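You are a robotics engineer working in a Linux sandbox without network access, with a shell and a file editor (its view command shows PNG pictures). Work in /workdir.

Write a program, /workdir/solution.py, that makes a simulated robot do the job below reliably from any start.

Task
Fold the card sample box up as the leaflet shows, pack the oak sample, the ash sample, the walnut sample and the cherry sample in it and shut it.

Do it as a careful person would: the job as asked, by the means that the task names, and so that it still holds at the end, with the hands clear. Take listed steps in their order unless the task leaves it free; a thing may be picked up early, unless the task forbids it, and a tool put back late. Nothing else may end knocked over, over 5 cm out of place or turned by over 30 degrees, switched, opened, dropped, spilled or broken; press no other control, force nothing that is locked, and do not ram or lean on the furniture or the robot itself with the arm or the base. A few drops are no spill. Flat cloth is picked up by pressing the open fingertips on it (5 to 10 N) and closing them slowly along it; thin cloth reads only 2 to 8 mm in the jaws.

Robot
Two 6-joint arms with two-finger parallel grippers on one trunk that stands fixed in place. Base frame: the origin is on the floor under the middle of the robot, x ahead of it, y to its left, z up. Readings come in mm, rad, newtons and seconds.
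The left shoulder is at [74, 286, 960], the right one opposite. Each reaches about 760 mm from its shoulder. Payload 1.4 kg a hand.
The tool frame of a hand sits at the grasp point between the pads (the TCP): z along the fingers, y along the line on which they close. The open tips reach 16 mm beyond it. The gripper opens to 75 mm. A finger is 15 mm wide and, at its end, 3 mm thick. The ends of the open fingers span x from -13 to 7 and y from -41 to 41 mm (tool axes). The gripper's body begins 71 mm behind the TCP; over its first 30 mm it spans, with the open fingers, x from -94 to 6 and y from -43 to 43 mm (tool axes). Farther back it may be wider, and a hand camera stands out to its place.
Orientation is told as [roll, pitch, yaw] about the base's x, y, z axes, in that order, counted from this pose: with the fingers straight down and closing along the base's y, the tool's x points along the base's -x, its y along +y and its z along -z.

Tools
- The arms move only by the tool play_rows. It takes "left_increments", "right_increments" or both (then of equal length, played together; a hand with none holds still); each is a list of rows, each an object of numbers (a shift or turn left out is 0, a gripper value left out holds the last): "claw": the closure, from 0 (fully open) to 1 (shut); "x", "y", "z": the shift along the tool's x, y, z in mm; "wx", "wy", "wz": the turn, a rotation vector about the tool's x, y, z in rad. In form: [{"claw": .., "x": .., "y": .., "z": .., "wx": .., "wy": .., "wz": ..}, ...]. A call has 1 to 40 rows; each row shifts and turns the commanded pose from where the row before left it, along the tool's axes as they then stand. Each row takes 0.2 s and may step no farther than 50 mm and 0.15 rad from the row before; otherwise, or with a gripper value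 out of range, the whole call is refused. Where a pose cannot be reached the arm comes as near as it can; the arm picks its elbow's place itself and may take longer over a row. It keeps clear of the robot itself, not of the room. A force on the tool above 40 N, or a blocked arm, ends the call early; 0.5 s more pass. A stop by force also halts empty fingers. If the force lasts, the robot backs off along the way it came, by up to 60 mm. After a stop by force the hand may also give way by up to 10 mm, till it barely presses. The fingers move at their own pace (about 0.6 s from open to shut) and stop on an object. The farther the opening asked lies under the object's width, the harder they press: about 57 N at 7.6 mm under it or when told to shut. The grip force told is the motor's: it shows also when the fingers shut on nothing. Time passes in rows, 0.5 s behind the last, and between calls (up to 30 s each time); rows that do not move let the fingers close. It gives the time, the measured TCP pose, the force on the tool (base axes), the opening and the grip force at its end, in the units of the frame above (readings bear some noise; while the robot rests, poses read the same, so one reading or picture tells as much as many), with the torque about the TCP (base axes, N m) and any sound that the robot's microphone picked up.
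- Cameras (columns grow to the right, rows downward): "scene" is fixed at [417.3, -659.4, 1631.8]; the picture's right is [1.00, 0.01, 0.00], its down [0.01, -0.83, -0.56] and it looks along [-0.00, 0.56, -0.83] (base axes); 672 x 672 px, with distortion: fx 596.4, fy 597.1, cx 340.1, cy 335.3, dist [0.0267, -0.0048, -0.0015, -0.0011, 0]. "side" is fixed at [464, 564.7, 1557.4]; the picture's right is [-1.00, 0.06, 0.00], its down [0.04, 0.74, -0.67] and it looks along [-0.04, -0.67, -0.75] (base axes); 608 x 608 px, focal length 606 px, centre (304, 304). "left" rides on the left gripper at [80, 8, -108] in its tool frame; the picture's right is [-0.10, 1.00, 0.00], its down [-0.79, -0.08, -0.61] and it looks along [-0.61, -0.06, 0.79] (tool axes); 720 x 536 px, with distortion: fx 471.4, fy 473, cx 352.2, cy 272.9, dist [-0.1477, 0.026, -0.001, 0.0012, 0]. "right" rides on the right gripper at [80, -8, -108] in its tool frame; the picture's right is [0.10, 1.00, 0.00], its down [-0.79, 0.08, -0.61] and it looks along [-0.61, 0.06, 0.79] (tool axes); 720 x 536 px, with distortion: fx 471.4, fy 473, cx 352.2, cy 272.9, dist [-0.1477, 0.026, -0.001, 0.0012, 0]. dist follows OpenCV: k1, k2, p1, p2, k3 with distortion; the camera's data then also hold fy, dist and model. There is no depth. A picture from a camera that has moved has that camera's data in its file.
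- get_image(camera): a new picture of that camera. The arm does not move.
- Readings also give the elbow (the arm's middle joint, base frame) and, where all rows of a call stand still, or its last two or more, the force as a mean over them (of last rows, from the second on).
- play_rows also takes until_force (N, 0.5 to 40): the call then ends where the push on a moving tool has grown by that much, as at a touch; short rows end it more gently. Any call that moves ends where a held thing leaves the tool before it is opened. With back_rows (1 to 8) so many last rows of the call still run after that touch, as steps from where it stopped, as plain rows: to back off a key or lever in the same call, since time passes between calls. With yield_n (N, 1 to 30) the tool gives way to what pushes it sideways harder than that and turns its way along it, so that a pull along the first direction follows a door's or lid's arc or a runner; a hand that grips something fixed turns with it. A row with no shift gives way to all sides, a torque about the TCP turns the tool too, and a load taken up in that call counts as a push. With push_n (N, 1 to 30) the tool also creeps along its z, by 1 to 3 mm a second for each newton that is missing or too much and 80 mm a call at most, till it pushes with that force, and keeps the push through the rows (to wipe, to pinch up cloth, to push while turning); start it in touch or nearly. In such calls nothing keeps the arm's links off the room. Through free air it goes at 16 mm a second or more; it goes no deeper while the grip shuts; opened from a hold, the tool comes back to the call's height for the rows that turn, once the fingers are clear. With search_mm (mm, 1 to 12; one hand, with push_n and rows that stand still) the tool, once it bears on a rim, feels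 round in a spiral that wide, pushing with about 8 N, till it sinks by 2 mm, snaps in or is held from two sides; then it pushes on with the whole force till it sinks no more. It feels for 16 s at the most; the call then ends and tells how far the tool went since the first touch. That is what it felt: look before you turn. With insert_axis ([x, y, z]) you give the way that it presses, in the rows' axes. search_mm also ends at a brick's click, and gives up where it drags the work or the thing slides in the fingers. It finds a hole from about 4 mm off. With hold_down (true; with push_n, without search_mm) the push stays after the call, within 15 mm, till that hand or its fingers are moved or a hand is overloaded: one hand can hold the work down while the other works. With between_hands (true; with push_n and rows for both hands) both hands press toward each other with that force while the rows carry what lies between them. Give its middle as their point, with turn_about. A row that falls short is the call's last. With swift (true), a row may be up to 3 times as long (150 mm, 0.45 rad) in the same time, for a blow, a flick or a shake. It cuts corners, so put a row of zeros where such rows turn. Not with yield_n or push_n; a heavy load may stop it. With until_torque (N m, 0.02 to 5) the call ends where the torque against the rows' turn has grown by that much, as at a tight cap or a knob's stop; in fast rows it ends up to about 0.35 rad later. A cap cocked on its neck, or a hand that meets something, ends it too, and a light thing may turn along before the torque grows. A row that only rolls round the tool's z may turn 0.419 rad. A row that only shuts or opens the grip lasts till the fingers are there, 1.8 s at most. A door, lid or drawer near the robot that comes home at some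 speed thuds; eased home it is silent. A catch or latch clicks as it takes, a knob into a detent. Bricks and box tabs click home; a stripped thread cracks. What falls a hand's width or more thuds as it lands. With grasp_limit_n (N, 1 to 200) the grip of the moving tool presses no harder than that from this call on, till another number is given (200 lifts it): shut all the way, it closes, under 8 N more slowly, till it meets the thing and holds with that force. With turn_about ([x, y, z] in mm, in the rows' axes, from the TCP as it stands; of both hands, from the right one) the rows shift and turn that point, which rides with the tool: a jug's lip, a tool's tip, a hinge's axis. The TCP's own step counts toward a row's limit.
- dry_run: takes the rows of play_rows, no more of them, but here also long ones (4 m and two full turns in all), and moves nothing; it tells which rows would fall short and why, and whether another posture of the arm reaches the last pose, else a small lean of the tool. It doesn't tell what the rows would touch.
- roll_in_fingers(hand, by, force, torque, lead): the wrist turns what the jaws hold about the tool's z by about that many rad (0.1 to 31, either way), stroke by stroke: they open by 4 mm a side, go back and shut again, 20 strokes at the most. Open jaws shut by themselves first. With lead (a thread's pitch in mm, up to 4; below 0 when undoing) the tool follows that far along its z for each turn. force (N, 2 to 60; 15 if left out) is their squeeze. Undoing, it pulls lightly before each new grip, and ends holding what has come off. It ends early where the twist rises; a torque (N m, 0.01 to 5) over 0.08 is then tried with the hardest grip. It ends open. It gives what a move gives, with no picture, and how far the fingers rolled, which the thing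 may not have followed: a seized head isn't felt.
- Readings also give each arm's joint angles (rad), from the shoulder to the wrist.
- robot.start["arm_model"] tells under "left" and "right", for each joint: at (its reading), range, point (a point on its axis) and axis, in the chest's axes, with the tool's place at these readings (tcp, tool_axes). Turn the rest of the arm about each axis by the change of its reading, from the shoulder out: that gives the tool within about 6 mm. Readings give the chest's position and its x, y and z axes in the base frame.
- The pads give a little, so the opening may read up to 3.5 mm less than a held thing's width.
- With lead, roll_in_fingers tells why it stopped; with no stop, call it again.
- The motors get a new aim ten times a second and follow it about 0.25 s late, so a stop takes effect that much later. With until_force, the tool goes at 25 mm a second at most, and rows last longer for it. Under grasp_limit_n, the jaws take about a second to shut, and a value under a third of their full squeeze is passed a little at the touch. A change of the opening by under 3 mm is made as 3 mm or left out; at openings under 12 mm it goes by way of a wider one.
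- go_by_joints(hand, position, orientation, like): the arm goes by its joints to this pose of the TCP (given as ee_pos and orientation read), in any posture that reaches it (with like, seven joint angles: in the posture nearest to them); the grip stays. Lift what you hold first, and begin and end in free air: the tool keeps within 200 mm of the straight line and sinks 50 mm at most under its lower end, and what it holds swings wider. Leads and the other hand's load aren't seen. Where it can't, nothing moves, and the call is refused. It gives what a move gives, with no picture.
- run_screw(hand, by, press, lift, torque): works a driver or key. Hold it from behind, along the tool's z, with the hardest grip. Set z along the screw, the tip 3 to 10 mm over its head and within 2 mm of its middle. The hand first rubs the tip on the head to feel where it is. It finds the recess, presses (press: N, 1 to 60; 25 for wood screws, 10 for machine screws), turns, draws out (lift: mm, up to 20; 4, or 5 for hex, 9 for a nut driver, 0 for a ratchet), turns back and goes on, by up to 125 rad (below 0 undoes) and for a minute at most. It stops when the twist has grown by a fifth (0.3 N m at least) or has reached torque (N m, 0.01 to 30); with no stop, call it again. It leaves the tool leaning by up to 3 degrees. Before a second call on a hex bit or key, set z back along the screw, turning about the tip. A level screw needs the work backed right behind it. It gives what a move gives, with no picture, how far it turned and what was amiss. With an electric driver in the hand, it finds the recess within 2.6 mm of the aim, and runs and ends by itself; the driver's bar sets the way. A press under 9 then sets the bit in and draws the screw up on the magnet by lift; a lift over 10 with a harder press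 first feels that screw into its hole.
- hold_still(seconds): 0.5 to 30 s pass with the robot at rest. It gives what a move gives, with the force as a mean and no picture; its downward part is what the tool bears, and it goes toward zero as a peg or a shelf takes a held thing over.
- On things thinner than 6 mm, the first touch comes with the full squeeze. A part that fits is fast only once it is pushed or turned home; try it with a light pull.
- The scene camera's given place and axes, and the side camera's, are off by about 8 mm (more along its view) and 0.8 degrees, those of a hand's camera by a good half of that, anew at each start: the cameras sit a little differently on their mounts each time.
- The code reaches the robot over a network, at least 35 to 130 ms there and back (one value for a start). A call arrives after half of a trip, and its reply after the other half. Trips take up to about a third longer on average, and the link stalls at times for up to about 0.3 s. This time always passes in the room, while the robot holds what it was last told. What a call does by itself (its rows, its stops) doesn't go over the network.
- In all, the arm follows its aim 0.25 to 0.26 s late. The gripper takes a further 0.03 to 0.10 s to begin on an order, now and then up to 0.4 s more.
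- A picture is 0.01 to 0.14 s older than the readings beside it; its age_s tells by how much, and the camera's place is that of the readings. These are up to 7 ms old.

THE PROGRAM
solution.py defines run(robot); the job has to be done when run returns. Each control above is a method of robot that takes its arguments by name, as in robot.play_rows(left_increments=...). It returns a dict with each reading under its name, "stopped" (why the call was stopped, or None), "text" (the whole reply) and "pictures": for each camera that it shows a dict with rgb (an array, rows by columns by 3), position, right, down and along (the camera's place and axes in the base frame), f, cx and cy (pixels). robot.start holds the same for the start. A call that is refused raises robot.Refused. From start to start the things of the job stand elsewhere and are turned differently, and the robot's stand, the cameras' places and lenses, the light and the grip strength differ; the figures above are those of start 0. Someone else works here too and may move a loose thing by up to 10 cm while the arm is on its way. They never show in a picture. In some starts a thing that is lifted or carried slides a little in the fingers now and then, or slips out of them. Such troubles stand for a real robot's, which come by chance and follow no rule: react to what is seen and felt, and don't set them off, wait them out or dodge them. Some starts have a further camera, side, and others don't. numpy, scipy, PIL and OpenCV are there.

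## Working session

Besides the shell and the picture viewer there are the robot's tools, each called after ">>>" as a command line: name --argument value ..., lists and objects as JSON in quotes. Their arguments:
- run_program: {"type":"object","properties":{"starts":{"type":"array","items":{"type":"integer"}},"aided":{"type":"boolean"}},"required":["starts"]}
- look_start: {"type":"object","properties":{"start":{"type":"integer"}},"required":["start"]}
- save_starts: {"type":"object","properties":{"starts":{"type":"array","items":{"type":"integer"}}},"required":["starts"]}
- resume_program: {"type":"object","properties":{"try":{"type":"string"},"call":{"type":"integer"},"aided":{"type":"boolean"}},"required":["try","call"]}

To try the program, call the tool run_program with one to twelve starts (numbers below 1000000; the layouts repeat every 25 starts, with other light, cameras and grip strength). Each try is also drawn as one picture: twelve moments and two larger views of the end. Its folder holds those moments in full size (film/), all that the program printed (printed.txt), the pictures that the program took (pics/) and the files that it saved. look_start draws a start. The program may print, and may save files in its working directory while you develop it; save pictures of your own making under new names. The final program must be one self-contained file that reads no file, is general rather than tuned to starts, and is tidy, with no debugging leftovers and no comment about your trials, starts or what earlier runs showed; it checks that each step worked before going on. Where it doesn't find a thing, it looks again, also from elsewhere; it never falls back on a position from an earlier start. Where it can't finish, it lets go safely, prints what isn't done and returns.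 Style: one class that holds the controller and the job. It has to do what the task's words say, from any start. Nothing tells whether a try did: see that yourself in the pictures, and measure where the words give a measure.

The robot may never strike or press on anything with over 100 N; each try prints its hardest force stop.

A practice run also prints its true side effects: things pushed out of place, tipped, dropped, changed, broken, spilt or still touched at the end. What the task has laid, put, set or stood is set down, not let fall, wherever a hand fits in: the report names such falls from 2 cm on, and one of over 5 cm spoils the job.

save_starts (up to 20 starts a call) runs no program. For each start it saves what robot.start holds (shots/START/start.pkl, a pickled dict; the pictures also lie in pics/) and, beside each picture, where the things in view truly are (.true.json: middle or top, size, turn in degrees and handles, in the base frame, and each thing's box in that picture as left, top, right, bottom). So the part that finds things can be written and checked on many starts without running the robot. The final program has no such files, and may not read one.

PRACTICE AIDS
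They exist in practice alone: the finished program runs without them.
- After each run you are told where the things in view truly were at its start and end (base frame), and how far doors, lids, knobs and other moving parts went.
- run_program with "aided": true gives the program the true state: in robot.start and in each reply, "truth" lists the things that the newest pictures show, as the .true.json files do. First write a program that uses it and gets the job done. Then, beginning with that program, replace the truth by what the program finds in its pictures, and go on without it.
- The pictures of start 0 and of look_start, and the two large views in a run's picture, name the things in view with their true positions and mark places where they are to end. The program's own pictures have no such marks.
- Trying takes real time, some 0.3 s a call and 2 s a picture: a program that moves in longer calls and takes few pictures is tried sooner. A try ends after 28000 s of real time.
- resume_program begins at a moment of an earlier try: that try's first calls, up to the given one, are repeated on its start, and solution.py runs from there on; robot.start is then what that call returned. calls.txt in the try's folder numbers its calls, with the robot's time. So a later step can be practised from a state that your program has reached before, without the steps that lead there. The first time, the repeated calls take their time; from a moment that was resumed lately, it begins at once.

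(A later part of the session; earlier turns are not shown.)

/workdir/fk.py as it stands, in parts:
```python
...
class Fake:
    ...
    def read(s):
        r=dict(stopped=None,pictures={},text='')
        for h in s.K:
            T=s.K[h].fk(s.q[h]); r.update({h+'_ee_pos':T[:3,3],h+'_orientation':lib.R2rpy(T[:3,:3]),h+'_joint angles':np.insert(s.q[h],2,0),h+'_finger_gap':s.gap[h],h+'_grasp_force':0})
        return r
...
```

View /workdir/v/a.png

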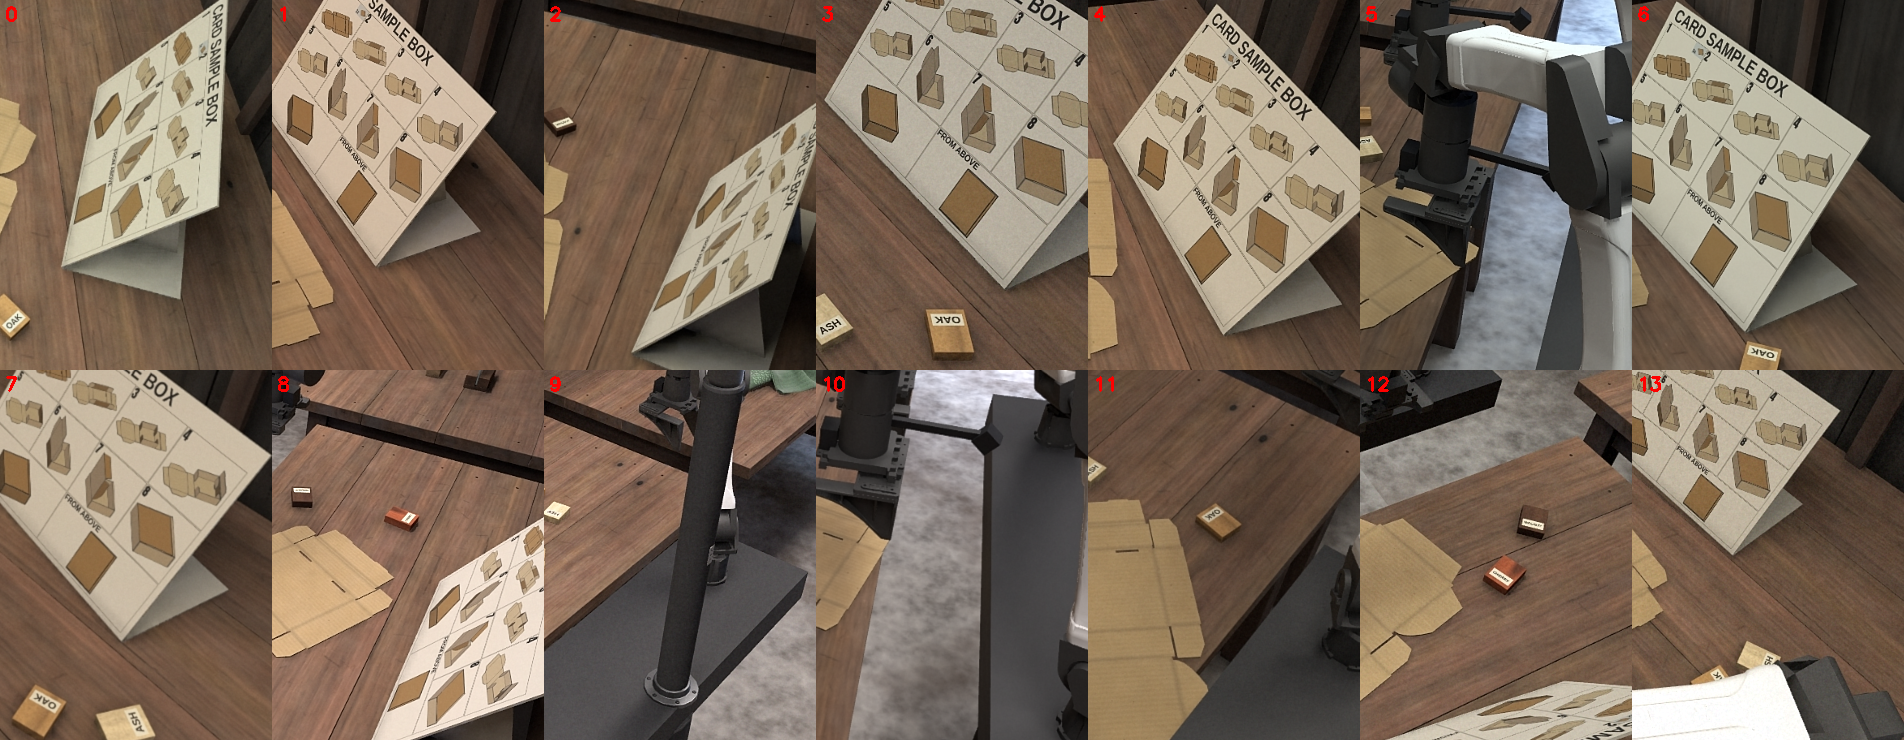

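```bash
cd /workdir && cat > fn.py <<'E'
import sys,re
src=open('final.py').read()
for n in sys.argv[1:]:
    m=re.search(r'\n(    @\w+\n)?    def %s\(.*?(?=\n    def |\n    @|\n    # ---|\n\ndef )'%n,src,re.S)
    print(m.group(0).strip('\n') if m else 'NO '+n); print()
E
python3 fn.py hold fold break_back raise_back bend pinch; grep -n -A12 "^FLAPS" final.py; grep -n -E "^(BACK|ROLL|LOCKED|LOOKOUTS|SIDES|GENTLY)" final.py; grep -n "    def " final.py | sed 's/.*def //; s/(.*//' | tr '\n' ' '
```

```text
    def hold(self, hand, stance, force):
        """Pin the box to the table with the shut fingers at (u, v, lean along u, lean along v, camera side)."""
        def pin(height, push=0):
            return self.stance(*stance[:2], CARD + height, *stance[2:],
                               gap=0, force=-push * UP, free=[UP] if push else [])

        self.travel(hand, pin(80))
        self.move({hand: pin(8)})
        self.move({hand: [pin(0, 3), pin(0, force)]}, pace=GENTLY)
        way = pin(0, force)
        way.pose[:3, 3] += carry(self.true_pose(hand), TIP) - tip_of(way)
        self.holder, self.held = hand, way
        self.arms[hand].way = way

    def fold(self, hand, name, along, top, tilt=0, last_force=8):
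        """Take a raised edge on the outer pad of the open jaws and push it over to the angle `top`."""
        hinge, outward, length, side = FLAPS[name]
        hinge, rest = np.r_[hinge, CARD / 2] + along * V, self.angles[name]

        def radial(angle):
            return outward * cos(angle) + UP * sin(angle)

        def overlap(angle):
            return length * np.interp(angle, [40, 75, 130, 165], [0.24, 0.36, 0.34, 0.24])

        def pad(point, angle, force=ZERO, free=()):
            lean, down = np.interp(angle, [20, 90], [tilt / 3, tilt]), radial(-95.5)
            return self.way(np.r_[point[:2], max(point[2], 3)], down * cos(lean) - side * sin(lean),
                            side * cos(lean) + down * sin(lean), 75, force, outward, free)

        def on_edge(angle, clearance=0):
            return hinge + length * radial(angle) - 1.5 * radial(angle + 90) - overlap(angle) * UP + clearance * outward

        def on_face(angle, clearance):
            return hinge + (length - overlap(angle)) * radial(angle) - clearance * radial(angle + 90)

        def pushing(angle):
            strain = np.clip((angle - rest) / rest, 0, 1) if rest > 30 else 1
            if angle < 83:
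                lift, inward = np.interp(angle, [20, 45], [1.5, 0]), np.interp(angle, [45, 70], [6, 3.5])
                force = lift * UP - inward * outward
                return pad(on_edge(angle), angle, strain * force, [outward] if angle < 55 else [])
            force = np.interp(angle, [135, 150], [4, last_force]) * radial(angle + 90)
            return pad(on_face(angle, np.interp(angle, [100, 170], [1.5, 2])), angle, strain * force)

        start = np.clip(rest - 4, 16, 80)
        outside = pad(on_edge(start, 16), start)
        self.travel(hand, raised(outside, 40))
        self.move({hand: raised(outside, 6)}, pace=SLOWLY)
        self.servo({hand: pad(on_edge(start, 8), start)})
        self.push(hand, [pushing(angle) for angle in np.linspace(start, top, int((top - start) / 8) + 1)], step=9)
        back = [pad(on_face(angle, 4), 90) for angle in np.linspace(top - 20, min(105, 0.57 * top + 12), 3)]
        clear = pad(hinge + outward * (22 + max(0, length * cos(top / 2) - 10)) + UP * (length - 6), 90)
        self.move({hand: back + [clear, raised(clear, 25)]})
        self.let_go(hand)

    def break_back(self, attempt):
        """Take the flap in the jaws and swing the lid up, pulled straight, so that the back wall's crease gives."""
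        hand, start, top = self.rear, self.angles['back wall'], min(60 + 4 * attempt, 72)

        def jaws(angle, gap=None, force=0, out=13):
            lid, flap = (np.interp(angle, [start, 60], ends)
                         for ends in ((self.angles['lid'], 0), (self.angles['flap'] + 3, 35)))
            panel = panel_frames({'back wall': angle, 'lid': lid, 'flap': flap})['flap']
            radial = V * cos(angle) + UP * sin(angle)
            return self.way(carry(panel, (0, 267.6 + out, CARD / 2)), -panel[:3, 1], gap=gap,
                            force=force * (6 * radial + np.cross(U, radial)), free=[radial] if force else [])

        self.hold(self.front, (0, 14, 0.1, 0.53, 180), 16)
        self.travel(hand, jaws(start, 26, 0, 85))
        self.move({hand: jaws(start, 26, 0, 50)})
        self.servo({hand: jaws(start, 26)}, step=13)
        self.move({hand: [jaws(start, 0)] * 4}, grasp_limit_n=14)
        angles = np.linspace(start + 6, top, 8)
        self.push(hand, [jaws(angle, None, min(1, 0.3 + (angle - start) / 25)) for angle in angles],
                  step=16, settle=0, limit=4)
        self.move({hand: [jaws(angle) for angle in (50, 40, 30, 20)] + [jaws(20, 30)] * 3 + [jaws(20, 30, 0, 70)]})
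        self.let_go(hand)

    def raise_back(self, attempt):
        """Push the lid up from under the flap's fold until the back wall stands, and ease it back."""
        hand, start, top = self.rear, max(6, self.angles['back wall'] - 4), min(91 + 3 * attempt, 100)

        def finger(angle, force=0):
            lean = np.interp(angle, [20, 60], [45, 35])
            fold = carry(panel_frames({'back wall': angle, 'lid': self.angles['lid']})['lid'], (0, 268.5, 0))
            return self.finger_back(fold, -lean, 15, force * (UP * sin(lean) - V * cos(lean)), -1)

        self.hold(self.front, (0, 14, 0.1, 0.53, 180), 14)
        self.travel(hand, self.shifted(finger(start), 35, 110))
        self.move({hand: self.shifted(finger(start), 25, 12)}, grasp_limit_n=200)
        self.servo({hand: self.shifted(finger(start), 8, 0)}, step=13)
        self.push(hand, [finger(angle, 0.8) for angle in np.linspace(start, top, 11)], step=18, settle=0, limit=4)
        last = finger(30)
        self.move({hand: [finger(angle) for angle in range(80, 29, -10)]
                   + [self.shifted(last, 25, 0), self.shifted(last, 35, 90)]})
        self.let_go(hand)

    def bend(self, doing, hinges, goal, act, tries=4, flap=None):
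        """A step of folding, with the box at its working place: these hinges must stay bent this far in all."""
        def fold(attempt):
            self.bring_home(flap=flap)
            act(attempt)

        self.step(doing, lambda: sum(self.angles[name] for name in hinges) >= goal, fold,
                  lambda: self.look(hinges), tries)

    def pinch(self, hand, name, top=44):
        """Break a crease with one hand: one tip bears on the crease, the other pad lifts the edge."""
        hinge, outward, length, side = FLAPS[name]
        behind, wide = 2, length + 12

        def jaws(angle, gap=None, push=0, order=None, height=0, share=1):
            span = np.array([behind + length * cos(angle), length * sin(angle) - CARD])
            way = self.way(np.r_[hinge, CARD + height] - behind * outward, outward * span[1] - UP * span[0], side,
                           gap or size(span), -push * UP, -outward)
            return way._replace(gap=order, at=way.at * (1, share, 1))

        self.travel(hand, jaws(0, wide, 0, wide, 60))
        self.move({hand: jaws(0, wide, 0, wide, 14)}, grasp_limit_n=200)
        self.servo({hand: jaws(0, wide, 0, wide, 8)}, settle=2)
        self.move({hand: [jaws(0, wide, 1, height=-2, share=0), jaws(0, wide, 8, share=0)]}, pace=GENTLY)
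        self.move({hand: jaws(0, wide, 25, share=0.65)}, pace=8)
        self.move({hand: [jaws(0, None, 25, 0, share=0.65)] * 6}, grasp_limit_n=19)
        for angle in np.linspace(0, top, top // 6 + 1)[1:]:
            self.move({hand: jaws(angle, None, 25)}, turn=0.03)
            if self.read_gap(hand) < length - 9:
                break
        self.move({hand: [jaws(angle, None, 25, wide)] + [jaws(angle, wide, 25, wide)] * 2
                   + [jaws(angle, wide, 0, wide), jaws(angle, wide, 0, wide, 30), jaws(0, wide, 0, wide, 90)]})

73:FLAPS = {'far side': Flap((91.6, -20), U, 47.8, V), 'near side': Flap((-91.6, -26), -U, 47.8, -V),
74-         'far wing': Flap((87, 211), U, 40, V), 'near wing': Flap((-87, 211), -U, 40, V),
75-         'inner wall': Flap((0, -131.4), -V, 46, -U), 'flap': Flap((0, 267.6), V, 40.7, -U)}
76-ROLL = ['front wall', 'wall top', 'inner wall']
77-BACK = ['back wall', 'lid']
78-LOCKED = {**dict.fromkeys(ROLL, 89.5), 'far side': 89, 'near side': 89, 'far front ear': 90, 'near front ear': 90}
79-EAR_LEANS = {'far back ear': (0.1, -0.13, 213), 'near back ear': (0, -0.27, 207),
80-             'far front ear': (0.05, 0.05, 150), 'near front ear': (0, 0.05, 125)}
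81-
82-# Points to slide the box by, the best first, again for the front hand and for the other.
83-PINS = [[('inner wall', u, -152) for u in (0, 60, -60)] + [('base', u, -40) for u in (0, 30, -30)],
84-        [('flap', u, 285) for u in (0, 55, -55)] + [('lid', u, v) for v in (240, 195, 150) for u in (0, 40, -40)]]
85-
26:GENTLY, SLOWLY = 3.5, 10
55:SIDES = {1: 'far', -1: 'near'}
58:LOOKOUTS = [(300, 420, 180), (330, 230, 150), (300, 540, 200), (170, 500, 200)]
76:ROLL = ['front wall', 'wall top', 'inner wall']
77:BACK = ['back wall', 'lid']
78:LOCKED = {**dict.fromkeys(ROLL, 89.5), 'far side': 89, 'near side': 89, 'far front ear': 90, 'near front ear': 90}
across __init__ read_arm chain jacobian gravity read_pose read_joints read_gap corrected true_pose solve reaches resync anchor aim rows_to send path move travel lifted correct servo advance back_off photo camera_pose read_colours project grid top_down box_frame posed locate first_hits contours find_edges fit model probe scan likeness track camera_spread agreement register calibrate unpack misses match_sample patch spot label_area colours way stance shifted corners retire lookout look_out look find_blank sight_blank calibrate_fixed_cameras find_table_edge survey find_samples grasp choose_grasp hover still_there transfer grips room_at sweep set_aside hand_for make_room clear check pack slot put_in check toward_home fingertip pin_point slide pin bring_home there lies_well hold pin let_go push pinch jaws fold radial overlap pad on_edge on_face pushing touch come_down fold_side hold_for_ears fold_ear finger right_side finger rolled roll_angles raise_front finger push_front finger lock_front hooking palm work fold_wing fold_flap break_back jaws raise_back finger finger_back on_lid shut stop on_flap lid_lag step bend fold crease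 fold_tray stand_front_wall close_front check_front stand_back_wall right_sides fold_lid clear_table work finish 
```

```bash
cd /workdir && cat mk.sh; cat wrap.py; cat an.sh tr.sh; cat ed.py; ls src; ls -d runs/07[4-6]*; df -h . | tail -1
```

```text
# sh mk.sh 'cls=Exp,cks={..}' : build final.py and write the dev solution.py
cd /workdir && sh build.sh && printf "import sys\nsys.path.insert(0,'/workdir')\nfrom wrap import go\nfrom exp import *\n\n\ndef run(robot):\n    go(robot,$1)\n" > solution.py && cd /tmp && python3 -c "import runpy; runpy.run_path('/workdir/solution.py')['run']" && echo ok
"""dev wrapper round final.BoxPacker: truth logging/override, trace, checkpoints"""
import os,re,pickle,shutil,time,traceback,copy
os.environ['OMP_NUM_THREADS']=os.environ['OPENBLAS_NUM_THREADS']='1'
import numpy as np,cv2
cv2.setNumThreads(1)
import final
from final import *
np.set_printoptions(precision=1,suppress=True,linewidth=200)
SHORT={n:''.join(w[0] for w in n.split()) for n in HINGES}; SHORT.update({'far side':'fs','flap':'flap','lid':'lid','far wing':'Fw','near wing':'Nw'})
I=lambda v:str(np.round(v).astype(int).tolist()).replace(' ','')
def tname(n,mirror):
    far,near=('right','left')[::mirror]
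    return {'flap':'lid flap'}.get(n,n.replace('wing','lid wing').replace('far',far).replace('near',near))
class Proxy:
    def __init__(s,robot): s.r=robot; s.start=robot.start; s.Refused=robot.Refused; s.T={}; s.seen=set(); s.calls=0; s.dev=None; s.note(robot.start)
    def note(s,r):
        for l in r.get('text','').split('\n'):
            if re.search('sound|click|hear|thud|micro',l): print('   SOUND',s.calls,l[:150],[k for k in r if 'hear' in k])
        if r.get('stopped') or any('reach' in k for k in r): print('   STOP',s.calls,r.get('stopped'),[(k,r[k]) for k in r if 'reach' in k],r.get('text','')[:200].replace('\n','/'))
        if 'truth' not in r: return
        s.seen=set()
        for t in r['truth']:
            n=t['name'].replace('card sample box','').strip(); o=s.T.get(n); s.T[n]=t; s.seen.add(n)
            if o and (n=='' or 'sample' in n) and s.dev and size(np.subtract(o['centre'],t['centre']))>20 and s.dev.act not in('slide','transfer'): print('   JUMP',n or 'box',I(o['centre']),I(t['centre']),'call',s.calls,s.dev.act)
    def __getattr__(s,name):
        def call(**kw):
            r=getattr(s.r,name)(**kw); s.calls+=1; s.note(r)
            if s.dev and 'left_ee_pos' in r: s.dev.reading=r; s.dev.trace()
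            if name=='get_image': r['pictures'][kw['camera']]['call']=s.calls
            return r
        return call
class Dev(BoxPacker):
    vision=False; fake=False; stop=None; act=''
    def __init__(s,robot,ck=None):
        p=Proxy(robot); s.G=np.eye(4); s.count=0; s.skip=0; s.depth=0; s.looks=0; s.t0=time.time()
        if ck:
            o=pickle.load(open(ck,'rb')); p.T,p.calls=o.pop('T'),o.pop('calls'); p.start=dict(robot.start,pictures=o.pop('cams')); s.__dict__.update(o); s.skip=s.count+(4 if int(ck.split('runs/')[1][:3])<=68 else 0); s.count=0; s.t0=time.time()
            s.robot=p; s.troubles=(RuntimeError,robot.Refused); print('resumed at call',p.calls)
            if 'left_ee_pos' in robot.start and not s.fake: assert np.allclose(robot.start['left_ee_pos'],s.reading['left_ee_pos'],atol=3),'wrong checkpoint'
        else: super().__init__(p)
        p.dev=s
        if not s.fake: shutil.copy('/workdir/final.py','final_used.py')
    def true_place(s):
        T=s.robot.T; b=T['']; a=np.radians(b['yaw']); c=complex(*b['centre'][:2]); seen=s.robot.seen
        pv={'left side':(-91.6,0),'right side':(91.6,0),'front wall':(0,-76.6),'back wall':(0,76.6)}; flat=lambda n:n in seen and abs(T[n]['now'])<3
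        if flat('back wall'): pv['lid']=(0,124.5)
        if flat('back wall') and flat('lid'): pv['lid flap']=(0,267.6)
        if flat('front wall'): pv['wall top']=(0,-124.5)
        A=np.array([complex(*p) for n,p in pv.items() if n in seen]+[0]); Z=np.array([complex(*T[n]['pivot'][:2]) for n in pv if n in seen]+[c])
        if len(A)>=4: a=np.angle(((Z-Z.mean())*np.conj(A-A.mean())).sum()); c=Z.mean()-A.mean()*np.exp(1j*a)
        return s.mine(np.array([c.real,c.imag,np.degrees(a)+90]))
    def mine(s,p): return np.r_[carry(s.G,[p[0],p[1],0])[:2],wrap(p[2]+np.degrees(np.arctan2(s.G[1,0],s.G[0,0])))]
    def true_angles(s): return {n:float(s.robot.T.get(tname(n,s.mirror),{}).get('now',0)) for n in HINGES}
    def true_sample(s,w): t=s.robot.T[w+' sample']; return s.mine([*t['centre'][:2],t['yaw']-90])
    def ang(s,A,seen=False): return ' '.join('%s=%.0f'%(SHORT[n],a) for n,a in A.items() if abs(a)>1.5 and (not seen or tname(n,s.mirror) in s.robot.seen))
    def trace(s):
        if s.fake or '' not in s.robot.T or not all(hasattr(a,'way') for a in s.arms.values()): return
        B=s.box_frame(); o=[]
        for h in(s.front,s.rear):
            a=s.arms[h]; w=a.way; T=s.true_pose(h); q=s.read_joints(h); J=s.jacobian(h,q,w.at)[1][:3]/1000
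            F=np.linalg.lstsq(J.T/(STIFFNESS*FRICTION)[:,None],(a.sent_joints-q)/FRICTION,rcond=None)[0]; R=B[:3,:3].T
            o.append('p%s e%s F%s w%s g%.0f/%.0f'%(I(carry(invert(B),carry(w.pose,w.at))),I(R@(carry(T,w.at)-carry(w.pose,w.at))),I(R@F),I(R@(w.force+a.extra)),s.read_gap(h),s.reading[h+'_grasp_force']))
        p=s.true_place()
        with open('trace.txt','a') as f: print(s.robot.calls,s.act,'|',' | '.join(o),'| box',I(np.r_[carry(invert(B),[*p[:2],0])[:2],wrap(p[2]-s.place[2])]),s.robot.T[''].get('tilt') or '',s.ang(s.true_angles(),True),file=f)
    def survey(s):
        if s.skip: return
        super().survey()
        print('edge %d home %s'%(s.table_edge,I(s.home)))
        s.count=0; s.save('survey')
    def find_samples(s,woods):
        if s.count+1<=s.skip and not s.depth: return
        super().find_samples(woods)
        if '' in s.robot.T: print('samples err',[I(np.r_[(p-s.true_sample(w))[:2],wrap((p-s.true_sample(w))[2])]) for w,p in s.samples.items() if w in woods and w+' sample' in s.robot.T])
    def sight_blank(s,*a):
        if a[0]==6: return super().sight_blank(*a)
        s.count+=1
        if s.count<=s.skip: return
        s.act='sight'; super().sight_blank(*a); s.save('sighted')
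    def calibrate_fixed_cameras(s):
        n=s.robot.calls; super().calibrate_fixed_cameras(); print('edge trusted',s.trusted,s.robot.calls-n)
    def calibrate(s):
        super().calibrate(); o=''
        if '' in s.robot.T: s.G=np.eye(4); p=s.true_place(); s.G=s.box_frame()@invert(s.box_frame(p)); o='place err %s'%(s.place-p)
        for h in HANDS:
            E=np.array([difference(x.view.pose,s.camera_pose(x.view)) for x in s.sightings if x.view.camera==h]); o+=' | %s n%d res %s cam %s'%(h[0],len(E),np.median(abs(E[:,:3]),0),s.arms[h].error[12:15])
        print('calib',o)
        pickle.dump([(s.light(x.view),x.doubt,x.seen,x.round,x.place) for x in s.sightings],open('sightings.pkl','wb'))
    @staticmethod
    def light(v): return SimpleNamespace(**{k:x for k,x in vars(v).items() if k not in('colour','card','brown','lens')},lens={k:x for k,x in v.lens.items() if k!='rgb'})
    def track(s,views,hinges):
        if '' not in s.robot.T:
            s.looks+=1; pr=(s.place.copy(),dict(s.angles)); r=super().track(views,hinges); A=s.angles
            pickle.dump(dict(views=[s.light(v) for v in views],colour=s.table_colour,prior=pr,true=(s.place,dict(A)),hinges=hinges,mirror=s.mirror,doing=s.doing,act=s.act,home=s.home,packed=set(s.packed)),open('look_%02d.pkl'%s.looks,'wb'))
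            print('%d %s> %s %s | %.2f'%(s.robot.calls,s.act,I(np.r_[(s.place-s.home)[:2],wrap(s.place[2]-s.home[2])]),' '.join('%s=%.0f'%(SHORT[n],a) for n,a in A.items() if abs(a-pr[1][n])>3),r)); return r
        place,A=s.true_place(),s.true_angles(); s.looks+=1
        pickle.dump(dict(views=[s.light(v) for v in views],colour=s.table_colour,prior=(s.place.copy(),dict(s.angles)),true=(place,A),hinges=hinges,mirror=s.mirror,doing=s.doing,act=s.act,home=s.home,packed=set(s.packed)),open('look_%02d.pkl'%s.looks,'wb'))
        ch={n:a for n,a in A.items() if abs(a-s.told.get(n,0))>2.5} if hasattr(s,'told') else A; s.told=A
        o='%d %s> %s %s'%(s.robot.calls,s.act,I(np.r_[(place-s.home)[:2],wrap(place[2]-s.home[2])]),' '.join('%s=%.0f'%(SHORT[n],a) for n,a in ch.items() if abs(a)>1.5 or hasattr(s,'first')))
        s.first=1
        if s.vision:
            r=super().track(views,hinges); e=np.r_[(s.place-place)[:2],wrap(s.place[2]-place[2])]
            o+=' |%s%s %s'%(' SHARE %.2f'%r if r<.84 else '',' ERR %s'%e if size(e[:2])>2.5 or abs(e[2])>.9 else '',' '.join('%s%+.0f'%(SHORT[n],s.angles[n]-a) for n,a in A.items() if abs(s.angles[n]-a)>5))
        else: s.place,s.angles,r=place,A,1
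        print(o); return r
    def still_there(s,h,w,*a):
        sp=s.spot; got=[]; s.spot=lambda *b:(got.append(sp(*b)),got[-1])[1]; e=s.samples[w].copy()
        try: r=super().still_there(h,w,*a)
        finally: del s.spot
        if not s.fake and got[0][1] is not None and w+' sample' in s.robot.T: d=got[0][1]-s.true_sample(w); print('  S',s.robot.calls,w,'%.2f'%got[0][0],'err',I(np.r_[d[:2],wrap(d[2])]),'moved',I((got[0][1]-e)[:2]),r)
        return r
    def step(s,doing,*a,**k):
        if s.depth: return super().step(doing,*a,**k)
        s.count+=1
        if s.count<=s.skip: return
        if s.stop and s.stop in doing: raise KeyboardInterrupt
        s.depth=1; n=s.robot.calls
        try: super().step(doing,*a,**k)
        finally: s.depth=0
        if s.robot.calls>n: s.save(doing)
    def save(s,doing):
        if s.fake: return
        o={k:v for k,v in s.__dict__.items() if k not in('robot','troubles')}; o['reading']={k:v for k,v in s.reading.items() if k!='pictures'}
        o['sightings']=[SimpleNamespace(**dict(vars(x),view=s.light(x.view))) for x in s.sightings]
        if doing=='survey': o['count']=1e-9
        pickle.dump(dict(o,T=s.robot.T,calls=s.robot.calls,cams=dict.fromkeys(s.robot.start['pictures'])),open('ck_%04d.pkl'%s.robot.calls,'wb'))
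        with open('steps.txt','a') as f: print(s.robot.calls,doing,'%.0fs'%(time.time()-s.t0),file=f)
    def back_off(s):
        print('   back_off at call',s.robot.calls,s.act); super().back_off()
def _tag(name):
    def f(s,*a,**k):
        s.act=name; return getattr(super(Dev,s),name)(*a,**k)
    setattr(Dev,name,f)
for n in 'slide pinch fold_side fold_ear right_side raise_front push_front lock_front fold_wing fold_flap break_back raise_back shut transfer hover'.split(): _tag(n)
def go(robot,cks=None,cls=None,**kw):
    st=int(re.search(r'start(\d+)',os.getcwd()).group(1)) if 'start' in os.getcwd() else -1; ck=(cks or {}).get(st)
    for k,v in kw.items(): setattr(Dev,k,v)
    import sys; out=sys.stdout; sys.stdout=open('log.txt','w',buffering=1)
    Dev.st=st; s=(cls or Dev)(robot,ck and '/workdir/runs/%03d_start%d/ck_%04d.pkl'%(ck[0],st,ck[1]))
    try: s.finish()
    except KeyboardInterrupt: print('stop')
    except Exception: print(traceback.format_exc()[-1200:])
    print('calls',s.robot.calls,'real %.0f s cpu %.0f s'%(time.time()-s.t0,time.process_time())); sys.stdout=out; print(s.doing)
# sh an.sh RUN : anomalies and retry counts
for d in runs/$1_start*; do echo "== ${d#runs/} $(grep -oE '^[0-9]+ [a-z_]+>' $d/log.txt | cut -d' ' -f2 | sort | uniq -c | awk '{printf "%s%s ",$2,$1}')"
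grep -E "Stopped|Not fin|JUMP|SHARE|ERR|\| +[a-zA-Z]+[-+]|False|thud|Trace|Error|^edge" $d/log.txt | cut -c1-${W:-150}; done
#!/bin/sh
# tr.sh RUN START FROM TO [f|r|b]
awk -v a=$3 -v b=$4 '$1>=a && $1<=b' runs/$1_start$2/trace.txt | python3 -c "
import sys,re
w='${5:-b}'; last={}
for l in sys.stdin:
    p=[x.strip() for x in l.split('|')]; A=dict(re.findall(r'(\w+)=(-?\d+)',p[3])); box=p[3].split()[1]
    ch=' '.join('%s=%s'%(k,v) for k,v in A.items() if abs(int(v)-int(last.get(k,0)))>1)
    for k,v in A.items():
        if abs(int(v)-int(last.get(k,0)))>1: last[k]=v
    print(p[0].split()[0],p[1] if w in 'fb' else '',p[2] if w in 'rb' else '',box,ch)
"
def rep(f,a,b):
    f='/workdir/'+f; t=open(f).read(); assert t.count(a)==1,(f,t.count(a),a[:60]); open(f,'w').write(t.replace(a,b))
def func(f,name,new):
    import re
    f='/workdir/'+f; t=open(f).read(); m=re.search(r'^    (@staticmethod\n    )?def %s\(.*?(?=^    def |^    @|^    # ----|\Z|^\S)'%name,t,re.S|re.M); assert m,name
    open(f,'w').write(t[:m.start()]+(new.strip('\n')+'\n\n' if new.strip() else '')+t[m.end():])
1_head.py
2_arm.py
3_sight.py
3b_track.py
4_calib.py
5_spot.py
6_survey.py
7_samples.py
8_fold.py
9_job.py
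runs/074_start216
runs/074_start229
runs/074_start233
runs/074_start243
runs/075_start205
runs/075_start210
runs/075_start216
runs/075_start229
runs/075_start28
runs/076_start205
runs/076_start210
runs/076_start216
runs/076_start229
runs/076_start33
runs/076_start41
/dev/vda        252G   12G   70G  15% /
```

```bash
cd /workdir && cp -r src src_077; python3 fn.py way stance shifted finger_back on_lid push let_go look bring_home; cat exp.py | head -30; cat runs/076_start41/steps.txt | tail -16; grep -E "fold_wing|fold_flap|_back|pinch" runs/076_start{41,216,33}/log.txt | cut -d/ -f2- | cut -c1-100 | tail -42
```

```text
    def way(self, point, along=-UP, side=-U, gap=None, force=ZERO, pad=None, free=(), place=None):
        """A way point from box coordinates.  With `pad`, the point is the end of the pad on that side."""
        box, at = self.box_frame(place), TIP
        axes = box[:3, :3]
        pose = tool_pose(carry(box, point), axes @ along, axes @ side, ZERO)
        if pad is not None:
            at = TIP + (np.clip(-100 * pose[2, 0], -5, 6.5), np.sign(pose[:3, 1] @ axes @ pad) * gap / 2, 0)
        return Way(pose @ frame(origin=-at), gap, axes @ force, at, [axes @ direction for direction in free])

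    def stance(self, u, v, z, lean_u, lean_v, side, **more):
        return self.way((u, v, z), (lean_u, lean_v, -1), heading(side), **more)

    def shifted(self, way, along_v, height):
        return raised(way._replace(pose=frame(origin=along_v * heading(self.place[2])) @ way.pose), height)

    def finger_back(self, point, lean, depth, force=ZERO, facing=1):
        """The shut fingers leaning along v, their back (toward the lid or away) on this point, `depth` from the tip."""
        way = self.way(point, V * sin(lean) - UP * cos(lean), gap=0, force=force)
        at = TIP + (0, facing * np.sign(way.pose[:3, 1] @ heading(self.place[2])) * thickness(depth), -depth)
        return way._replace(pose=way.pose @ frame(origin=TIP - at), at=at)

    def on_lid(self, total, force=0, forward=0):
        """The open jaws behind the lid: one finger's back pushes it, the other keeps the back wall from leaning out."""
        wall = min(90, total - self.angles['lid'])
        lean = np.interp(total - wall, [0, 68, 90], [35, 32, 26])
        reach = np.interp(total, [30, 60, 90, 120, 135, 158, 180], [128, 118, 105, 86, 70, 58, 60])
        if self.angles['lid'] > 20:
            reach = np.interp(wall, [80, 90], [22, reach])
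        lid = self.posed(self.place, {'back wall': wall, 'lid': total - wall})['lid']
        pose, toward_lid = self.way(ZERO, -V * sin(lean) - UP * cos(lean)).pose, heading(self.place[2])
        depths, gap = np.arange(64.0), np.interp(total, [154, 158, 170, 180], [75, 69, 69, 75])
        back = TIP - np.outer(depths, UP) - np.outer(gap / 2 + thickness(depths), V) * np.sign(pose[:3, 1] @ toward_lid)
        pose[:3, 3] += carry(lid, (0, 124.5 + reach, 0)) - carry(pose, back[0])
        local = carry(invert(lid) @ pose, back)
        contact = np.argmax(np.where(local[:, 1] < 268.5, local[:, 2], -99))
        pose[:3, 3] -= local[contact, 2] * lid[:3, 2]
        return Way(pose, gap, force * lid[:3, 2] - forward * toward_lid, back[contact])

    def push(self, hand, ways, **options):
        """Work along the way points while the holding hand leans against the push."""
        counter = [self.held._replace(force=self.held.force - 0.8 * way.force * (1, 1, 0)) for way in ways]
        self.servo({hand: ways, self.holder: counter}, blind=self.holder, **options)

    def let_go(self, hand):
        """Take the working hand away, and then the one that holds the box."""
        self.retire(hand)
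        self.move({self.holder: [raised(self.held), raised(self.held, 80)]})
        self.holder = None

    def look(self, hinges=()):
        """Fit the model to new pictures from both ends, seeking the box more widely if need be; give the views."""
        place, angles = self.place, dict(self.angles)
        for attempt in range(3):
            if attempt == 2:
                self.find_blank()
            for hand in HANDS:
                self.retire(hand)
            views = [self.photo(camera) for camera in (*HANDS, *self.trusted)]
            if attempt == 1:
                self.place, _ = self.locate(views, place[:2], (120, 120), place[2] + np.arange(-48, 49, 4))
            if self.track(views, hinges) > 0.73 - 0.04 * attempt:
                return views
            self.angles = dict(angles)
        raise RuntimeError('the box does not look as it should')

    def bring_home(self, tolerance=(12, 30, 6), flap=None):
        """Slide the box to its working place if it is off by more than this (x, y, heading), or the flap lies badly."""
        def there():
            return (abs(self.toward_home(1) - self.place) < tolerance).all() and (not flap or self.lies_well(flap))

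        self.step('sliding the box to its working place', there, self.slide, self.look, tries=9)

from wrap import *


class Look(Dev):
    def finish(s):
        for hand in HANDS: s.resync(hand)
        s.place=np.array([0.,0,0]); 
        for lo in LOOKOUTS+[(170,500,200),(130,560,230)]:
            ok=[s.reaches(h,s.lookout(h,*lo)) for h in HANDS]
            try: vs=s.look_out(lo)
            except Exception as e: print(lo,ok,'EXC',str(e)[:100]); s.back_off(); continue
            r=[s.locate([v],np.array([450,0]),(200,360),range(0,360,6)) for v in vs]
            print(lo,ok,[(v.camera,I(p),round(float(sc),2)) for v,(p,sc) in zip(vs,r)],[I(s.reading[h+'_elbow']) for h in HANDS])
        s.look_out(LOOKOUTS[0])


class OneCam(Dev):
    def __init__(s,robot,ck=None):
        super().__init__(robot,ck)
        if s.st in (216,205): s.fixed_cameras.pop('side',None)
631 creasing the inner wall 1314s
658 setting the far side upright 1378s
687 setting the near side upright 1444s
731 raising the front wall 1536s
799 rolling the inner wall in 1694s
819 creasing the far wing 1744s
841 creasing the flap 1792s
882 folding the far wing 1876s
924 folding the near wing 1964s
955 folding the flap 2032s
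1031 raising the back wall 2242s
1061 packing the cherry sample 2292s
1089 packing the walnut sample 2336s
1118 packing the oak sample 2386s
1147 packing the ash sample 2438s
1215 shutting the box 2581s
076_start41/log.txt:264 pinch> [3,-3,0] ns=13 | 
076_start41/log.txt:286 pinch> [2,-3,0] Nw=16 | 
076_start41/log.txt:336 pinch> [4,-2,0] fs=5 | 
076_start41/log.txt:356 pinch> [4,-2,0] fs=16 | 
076_start41/log.txt:609 pinch> [6,1,-2] iw=17 | 
076_start41/log.txt:631 pinch> [7,1,-2] iw=28 | 
076_start41/log.txt:819 pinch> [3,-2,-1] Fw=15 | 
076_start41/log.txt:841 pinch> [3,-4,-1] flap=16 | 
076_start41/log.txt:882 fold_wing> [4,-5,-1] Fw=98 | 
076_start41/log.txt:924 fold_wing> [3,-5,-1] Nw=94 | 
076_start41/log.txt:955 fold_flap> [3,-5,-1] flap=54 | SHARE 0.83 
076_start41/log.txt:991 break_back> [4,-6,-1] bw=19 flap=48 fbe=87 | fbe-6 nbe-7
076_start41/log.txt:1031 raise_back> [4,-7,-1] bw=38 nbe=85 | fbe-6 nbe-8
076_start216/log.txt:283 pinch> [3,-2,0] ns=16 | 
076_start216/log.txt:303 pinch> [2,-2,0] Nw=17 | 
076_start216/log.txt:344 pinch> [4,-1,0] fs=16 | fbe-36
076_start216/log.txt:626 pinch> [4,-4,-2] iw=16 | 
076_start216/log.txt:647 pinch> [6,-4,-3] iw=29 | 
076_start216/log.txt:846 pinch> [5,-20,-2] Fw=16 | 
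076_start216/log.txt:866 pinch> [5,-22,-3] flap=16 | 
076_start216/log.txt:909 fold_wing> [8,-24,-4] Fw=94 | 
076_start216/log.txt:950 fold_wing> [6,-26,-3] Nw=93 | 
076_start216/log.txt:984 fold_flap> [6,-26,-3] flap=61 | 
076_start216/log.txt:1018 break_back> [7,-27,-3] bw=18 flap=52 fbe=85 | fbe-6
076_start216/log.txt:1055 raise_back> [7,-28,-3] bw=37 | lid+7 fbe-5
076_start33/log.txt:264 pinch> [3,-3,-1] ns=16 | 
076_start33/log.txt:286 pinch> [3,-3,-1] Nw=16 | 
076_start33/log.txt:336 pinch> [3,-1,0] fs=5 | 
076_start33/log.txt:357 pinch> [4,-1,0] fs=18 | 
076_start33/log.txt:674 pinch> [10,4,2] iw=15 | 
076_start33/log.txt:696 pinch> [11,4,2] iw=26 | 
076_start33/log.txt:886 pinch> [7,1,2] Fw=16 | 
076_start33/log.txt:908 pinch> [7,-2,2] flap=17 | 
076_start33/log.txt:949 fold_wing> [8,-3,1] Fw=96 | 
076_start33/log.txt:992 fold_wing> [9,-3,1] Nw=93 | 
076_start33/log.txt:1027 fold_flap> [8,-3,2] flap=59 | 
076_start33/log.txt:1062 break_back> [9,-4,2] bw=18 flap=50 fbe=86 | 
076_start33/log.txt:1102 raise_back> [8,-4,2] bw=37 | 
```

```bash
cd /workdir && grep -n "def break_back\|def fold_lid\|def fold_flap" src/*.py && cat fk.py fkall.sh && sed -n 1,200p fake.py | cut -c1-260 | head -70; python3 fn.py travel servo retire
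```

```text
src/8_fold.py:302:    def fold_flap(self, top):
src/8_fold.py:306:    def break_back(self, attempt):
src/9_job.py:76:    def fold_lid(self):
"""offline dry run of final.py on a layout: reach, row limits, clearances"""
import sys,pickle,lib,model,geo0
from wrap import *
from scipy.spatial import ConvexHull
class Refused(Exception): pass
class Fake:
    Refused=Refused
    def __init__(s,i):
        s.start=pickle.load(open(f'/workdir/shots/{i}/start.pkl','rb')); s.start['truth']=list(geo0.truth(i).values())
        s.K={h:lib.Kin(s.start,h) for h in HANDS}; s.q={h:np.array(s.start[h+'_joint angles'])[JOINTS] for h in s.K}; s.cmd={h:s.K[h].fk(s.q[h]) for h in s.K}; s.gap={h:75. for h in s.K}
    def read(s):
        r=dict(stopped=None,pictures={},text='')
        for h in s.K:
            T=s.K[h].fk(s.q[h]); r.update({h+'_ee_pos':T[:3,3],h+'_orientation':lib.R2rpy(T[:3,:3]),h+'_joint angles':np.insert(s.q[h],2,0),h+'_finger_gap':s.gap[h],h+'_grasp_force':0})
        return r
    def go_by_joints(s,**k): return s.read()
    def hold_still(s,**k): return s.read()
    def play_rows(s,**kw):
        for h in s.K:
            rows=kw.get(h+'_increments',[]); assert len(rows)<=40
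            for w in rows:
                p=[w.get(k,0) for k in 'xyz']; a=[w.get('w'+k,0) for k in 'xyz']
                if size(p)>50 or size(a)>.15: print('   ROW too long',h,size(p),size(a))
                s.cmd[h]=s.cmd[h]@frame(rotation(a),p); s.q[h],e=s.K[h].ik(s.cmd[h],s.q[h])
                if e>2: print('   IK',h,e)
                if 'claw' in w: s.gap[h]=75*(1-w['claw'])
        return s.read()
EDGE={0:240,12:262}
class F(Dev):
    fake=True; worst={}; width=None; k=0; free=False
    def true_pose(s,h): return s.arms[h].way.pose if hasattr(s.arms[h],'way') else super().true_pose(h)
    def read_gap(s,h): return s.width or super().read_gap(h)
    def photo(s,c): return SimpleNamespace(camera=c)
    def find_blank(s):
        s.look_out(LOOKOUTS[0])
        if not s.sightings: s.place=s.true_place()
    def register(s,v): return None if v.camera not in HANDS else 1
    def photo(s,c): return SimpleNamespace(camera=c,pose=np.eye(4))
    def calibrate(s): pass
    def survey(s):
        super().survey()
        if s.x0: s.home[0]=s.x0
    def find_table_edge(s): return s.edge
    def find_samples(s,woods):
        s.look_out(LOOKOUTS[0])
        for w in woods: s.samples.setdefault(w,s.true_sample(w))
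    def spot(s,v,w,*a): return .9,s.samples[w]
    def verify(s,*a): return True
    def transfer(s,h,w,g,goal,floor=0):
        s.width=58 if g[0]%180 else 44; print('  ',h,w,I(s.samples[w]),g,'->',I(goal)); r=super().transfer(h,w,g,goal,floor); s.width=None; return r
    def track(s,views,hinges,*a):
        R={'pinch':{n:21 for n in HINGES},'fold_side':{n:85 for n in HINGES},'fold_ear':{n:84 for n in HINGES},'right_side':{n:86 for n in HINGES},'raise_front':dict(zip(ROLL,(24,0,56))),'push_front':dict(zip(ROLL,(48,0,58))),'lock_front':dict(zip(ROLL,(90,90,90))),'fold_wing':{n:95 for n in HINGES},'fold_flap':{'flap':57},'break_back':{'back wall':12},'raise_back':{'back wall':35},'shut':{'back wall':88,'lid':93}}
        for n in hinges: s.angles[n]=R[s.act].get(n,s.angles[n])
        if s.act=='fold_ear': s.angles[hinges[0].split()[0]+' side']=78
        if s.worst: print(s.doing,s.worst); s.worst={}
        s.clicks=2; return 1
    def label_area(s,*a): return 1
    def travel(s,*a): s.free=True; super().travel(*a); s.free=False
    def solve(s,h,w,*a,**k):
        r=super().solve(h,w,*a,**k); return r
    def aim(s,ways):
        r=super().aim(ways); s.k+=1; K=s.robot.r.K; o=[]
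        for h,w in ways.items():
            T=s.corrected(h,s.arms[h].wanted,s.gravity(h,s.arms[h].wanted)-.7*STIFFNESS*(r[h][0]-s.arms[h].wanted),s.arms[h].error); l=np.degrees(size(difference(T,w.pose)[3:]))
            if l>(16 if s.free or tip_of(w)[2]>800 else 3): o.append((h[0]+' lean',-l,round(tip_of(w)[2]-740)))
            if w.gap is not None: s.robot.r.gap[h]=w.gap
        if s.k%2==0 or not s.free:
            g=s.robot.r.gap; qc={h:r[h][0] if h in r else s.arms[h].sent_joints for h in HANDS}
            A={h:model.arm(K[h],s.arms[h].wanted,h,g[h]) for h in HANDS}; C={h:model.arm(K[h],qc[h],h,g[h]) for h in HANDS}
            for n,X,m in(('arms',A,22),('cmd',C,30)):
                x=model.dist(X['left'],X['right'],m)
                if x[0]<m: o.append((n,x[0],x[1:]))
            for h in ways:
                x=model.dist(C[h][:-2],[model.boxpts((-100,-470,780),(140,470,830))],42)
                if x[0]<42: o.append((h[0]+' plate',x[0],(x[1],I(carry(s.chain(h,qc[h])[0],TIP)))))
                z=min((a[:,2].min()-740,i) for i,a in enumerate(A[h]) if i not in(0,5))
                if z[0]<8: o.append((h[0]+' table',*z))
                if s.free:
                    P=s.posed(s.place,s.angles); x=model.dist(A[h][:16],[carry(p,SLABS[n].corners) for n,p in P.items()],12)
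                    if x[0]<12: o.append((h[0]+' box',x[0],list(P)[x[2]]))
        for k,v,i in o:
            if k not in s.worst or v<s.worst[k][0]: s.worst[k]=(round(v),i,s.act,I(carry(invert(s.box_frame()),tip_of(next(iter(ways.values()))))))
        return r
if __name__=='__main__':
    os.chdir('/tmp'); i=int(sys.argv[1]); F.edge=float(sys.argv[2]); F.x0=float(sys.argv[3]); F.stop=sys.argv[4] if len(sys.argv)>4 else None; s=F(Fake(i))
    try: s.work()
    except KeyboardInterrupt: pass
    print(i,'calls',s.robot.calls,s.worst)
# fkall.sh STOP layouts...   (offline dry runs)
stop=$1; shift
printf '%s\n' "$@" | xargs -P2 -I{} sh -c "python3 /workdir/fk.py {} \$(python3 -c 'import json;print(json.load(open(\"/workdir/v/edges.json\"))[{}])') 0 $stop > /tmp/fk{}.txt 2>&1"
for i in "$@"; do grep -v "^in box\|^edge" /tmp/fk$i.txt | grep -v "^  File\|^    \|^Trace" | head -${N:-14} | cut -c1-200; done
from lib import *
import model,geo0,sys,runpy,os
class Refused(Exception): pass
class Fake:
    Refused=Refused
    def __init__(s,i):
        s.start=pickle.load(open(f'/workdir/shots/{i}/start.pkl','rb')); s.truth=list(geo0.truth(i).values()); s.start['truth']=s.truth
        s.K={h:Kin(s.start,h) for h in('left','right')}; s.q={h:np.array(s.start[h+'_joint angles'])[J6] for h in s.K}
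        s.cmd={h:s.K[h].fk(s.q[h]) for h in s.K}; s.gap={h:75. for h in s.K}; s.n=0
    def set(s,qc,T):
        s.q=dict(qc); s.cmd={h:s.K[h].fk(s.q[h]) for h in s.K}; s.truth=list(T.values())
    def read(s):
        s.n+=1; r=dict(stopped=None,clock=0,truth=s.truth,pictures={},text='')
        for h in s.K:
            T=s.K[h].fk(s.q[h]); r.update({h+'_ee_pos':T[:3,3],h+'_orientation':R2rpy(T[:3,:3]),h+'_joint angles':np.insert(s.q[h],2,0),h+'_ft_force':np.zeros(3),h+'_mean force':np.zeros(3),h+'_finger_gap':s.gap[h],h+'_grasp_force':0})
        return r
    def check(s,d,qc):
        A={h:model.arm(s.K[h],d.qd[h]+d.X[h][:6],h,s.gap[h]) for h in s.K}; o=[]
        x=model.dist(A['left'],A['right'],22)
        if x[0]<22: o.append(('arms',x[0],x[1:]))
        C={h:model.arm(s.K[h],qc[h],h,s.gap[h]) for h in s.K}; x=model.dist(C['left'],C['right'],30)
        if x[0]<30: o.append(('cmd arms',x[0],x[1:]))
        for h in s.K:
            x=model.dist(C[h][:-2],[model.boxpts((-100,-470,780),(140,470,830))],42)
            if x[0]<42: o.append((h+' plate',x[0],x[1]))
            z=min((a[:,2].min()-740,i) for i,a in enumerate(A[h]) if i not in(0,5))
            if z[0]<8: o.append((h+' table',*z))
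            m=np.minimum(qc[h]-s.K[h].rng[:,0],s.K[h].rng[:,1]-qc[h])
            if m.min()<.04: o.append((h+' limit',m.min()*100,m.argmin()+1))
        for k,v,i in o:
            if k not in s.worst or v<s.worst[k][0]: s.worst[k]=(round(v),i,'call %d'%d.calls)
    worst={}
    def go_by_joints(s,hand,position,orientation,like=None):
        s.cmd[hand]=TF(rpy2R(orientation),position); s.q[hand],e=model.solve(hand,s.cmd[hand]); return s.read()
    def play_rows(s,**kw):
        for h in s.K:
            for w in kw.get(h+'_increments',[]):
                p=[w.get(k,0) for k in 'xyz']; a=[w.get('w'+k,0) for k in 'xyz']
                if np.linalg.norm(p)>50 or np.linalg.norm(a)>.15: print('   [call %d row too long]'%s.n,h,np.linalg.norm(p),np.linalg.norm(a))
                s.cmd[h]=s.cmd[h]@TF(rv(a),p); s.q[h],e=s.K[h].ik(s.cmd[h],s.q[h])
                if 'claw' in w: s.gap[h]=75*(1-w['claw'])
        return s.read()
    def hold_still(s,seconds): return s.read()
    def get_image(s,camera): return dict(pictures=s.start['pictures'],truth=s.truth)
if __name__=='__main__':
    r=Fake(int(sys.argv[1])); os.chdir('/tmp'); runpy.run_path('/workdir/solution.py')['run'](r)
    def travel(self, hand, way):
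        """Go to a hover pose by the joints, so that the wrist takes the short way, and over the box, not through it."""
        arm, corners = self.arms[hand], self.corners()

        def lifted(way, level=TABLE):
            below = corners[size(corners[:, :2] - tip_of(way)[:2]) < 120, 2].max(initial=TABLE + SAMPLE[2])
            return at_least(way, max(level, below + 35))

        first, last = lifted(arm.way), lifted(way)
        start, goal = self.solve(hand, first, arm.wanted)[0], self.solve(hand, last)[0]
        count = int((abs(goal - start) / [1, 1, 1, 2, 2, 2]).max() / 0.06) + 2
        levels = np.linspace(tip_of(first)[2], tip_of(last)[2], count)
        route = [lifted(Way(self.corrected(hand, joints, self.gravity(hand, joints), arm.error), way.gap), level)
                 for joints, level in zip(np.linspace(start, goal, count), levels)]
        self.move({hand: [first] + route[1:-1] + [last, way]}, step=45, turn=0.2)

    def servo(self, ways, step=6, settle=3, limit=10, blind=None):
        """Go through the way points in short calls, correcting all hands but `blind` after each."""
        def advance(goals):
            self.send([self.aim(goals)], 10)
            return max(self.correct(hand, limit) for hand in goals if hand != blind)

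        for goals in self.path(ways, step, 0.06, 6):
            miss = advance(goals)
        for _ in range(settle):
            if miss > 1.5:
                miss = advance(goals)

    def retire(self, hand):
        """Take a hand to its own end of the box, from where its camera sees the whole of it."""
        goal = self.stance(*WATCH[hand == self.rear], gap=75, place=self.home)
        if abs(self.arms[hand].way.pose - goal.pose).max() > 0.01:
            self.travel(hand, goal._replace(gap=None))
            self.move({hand: goal})
```

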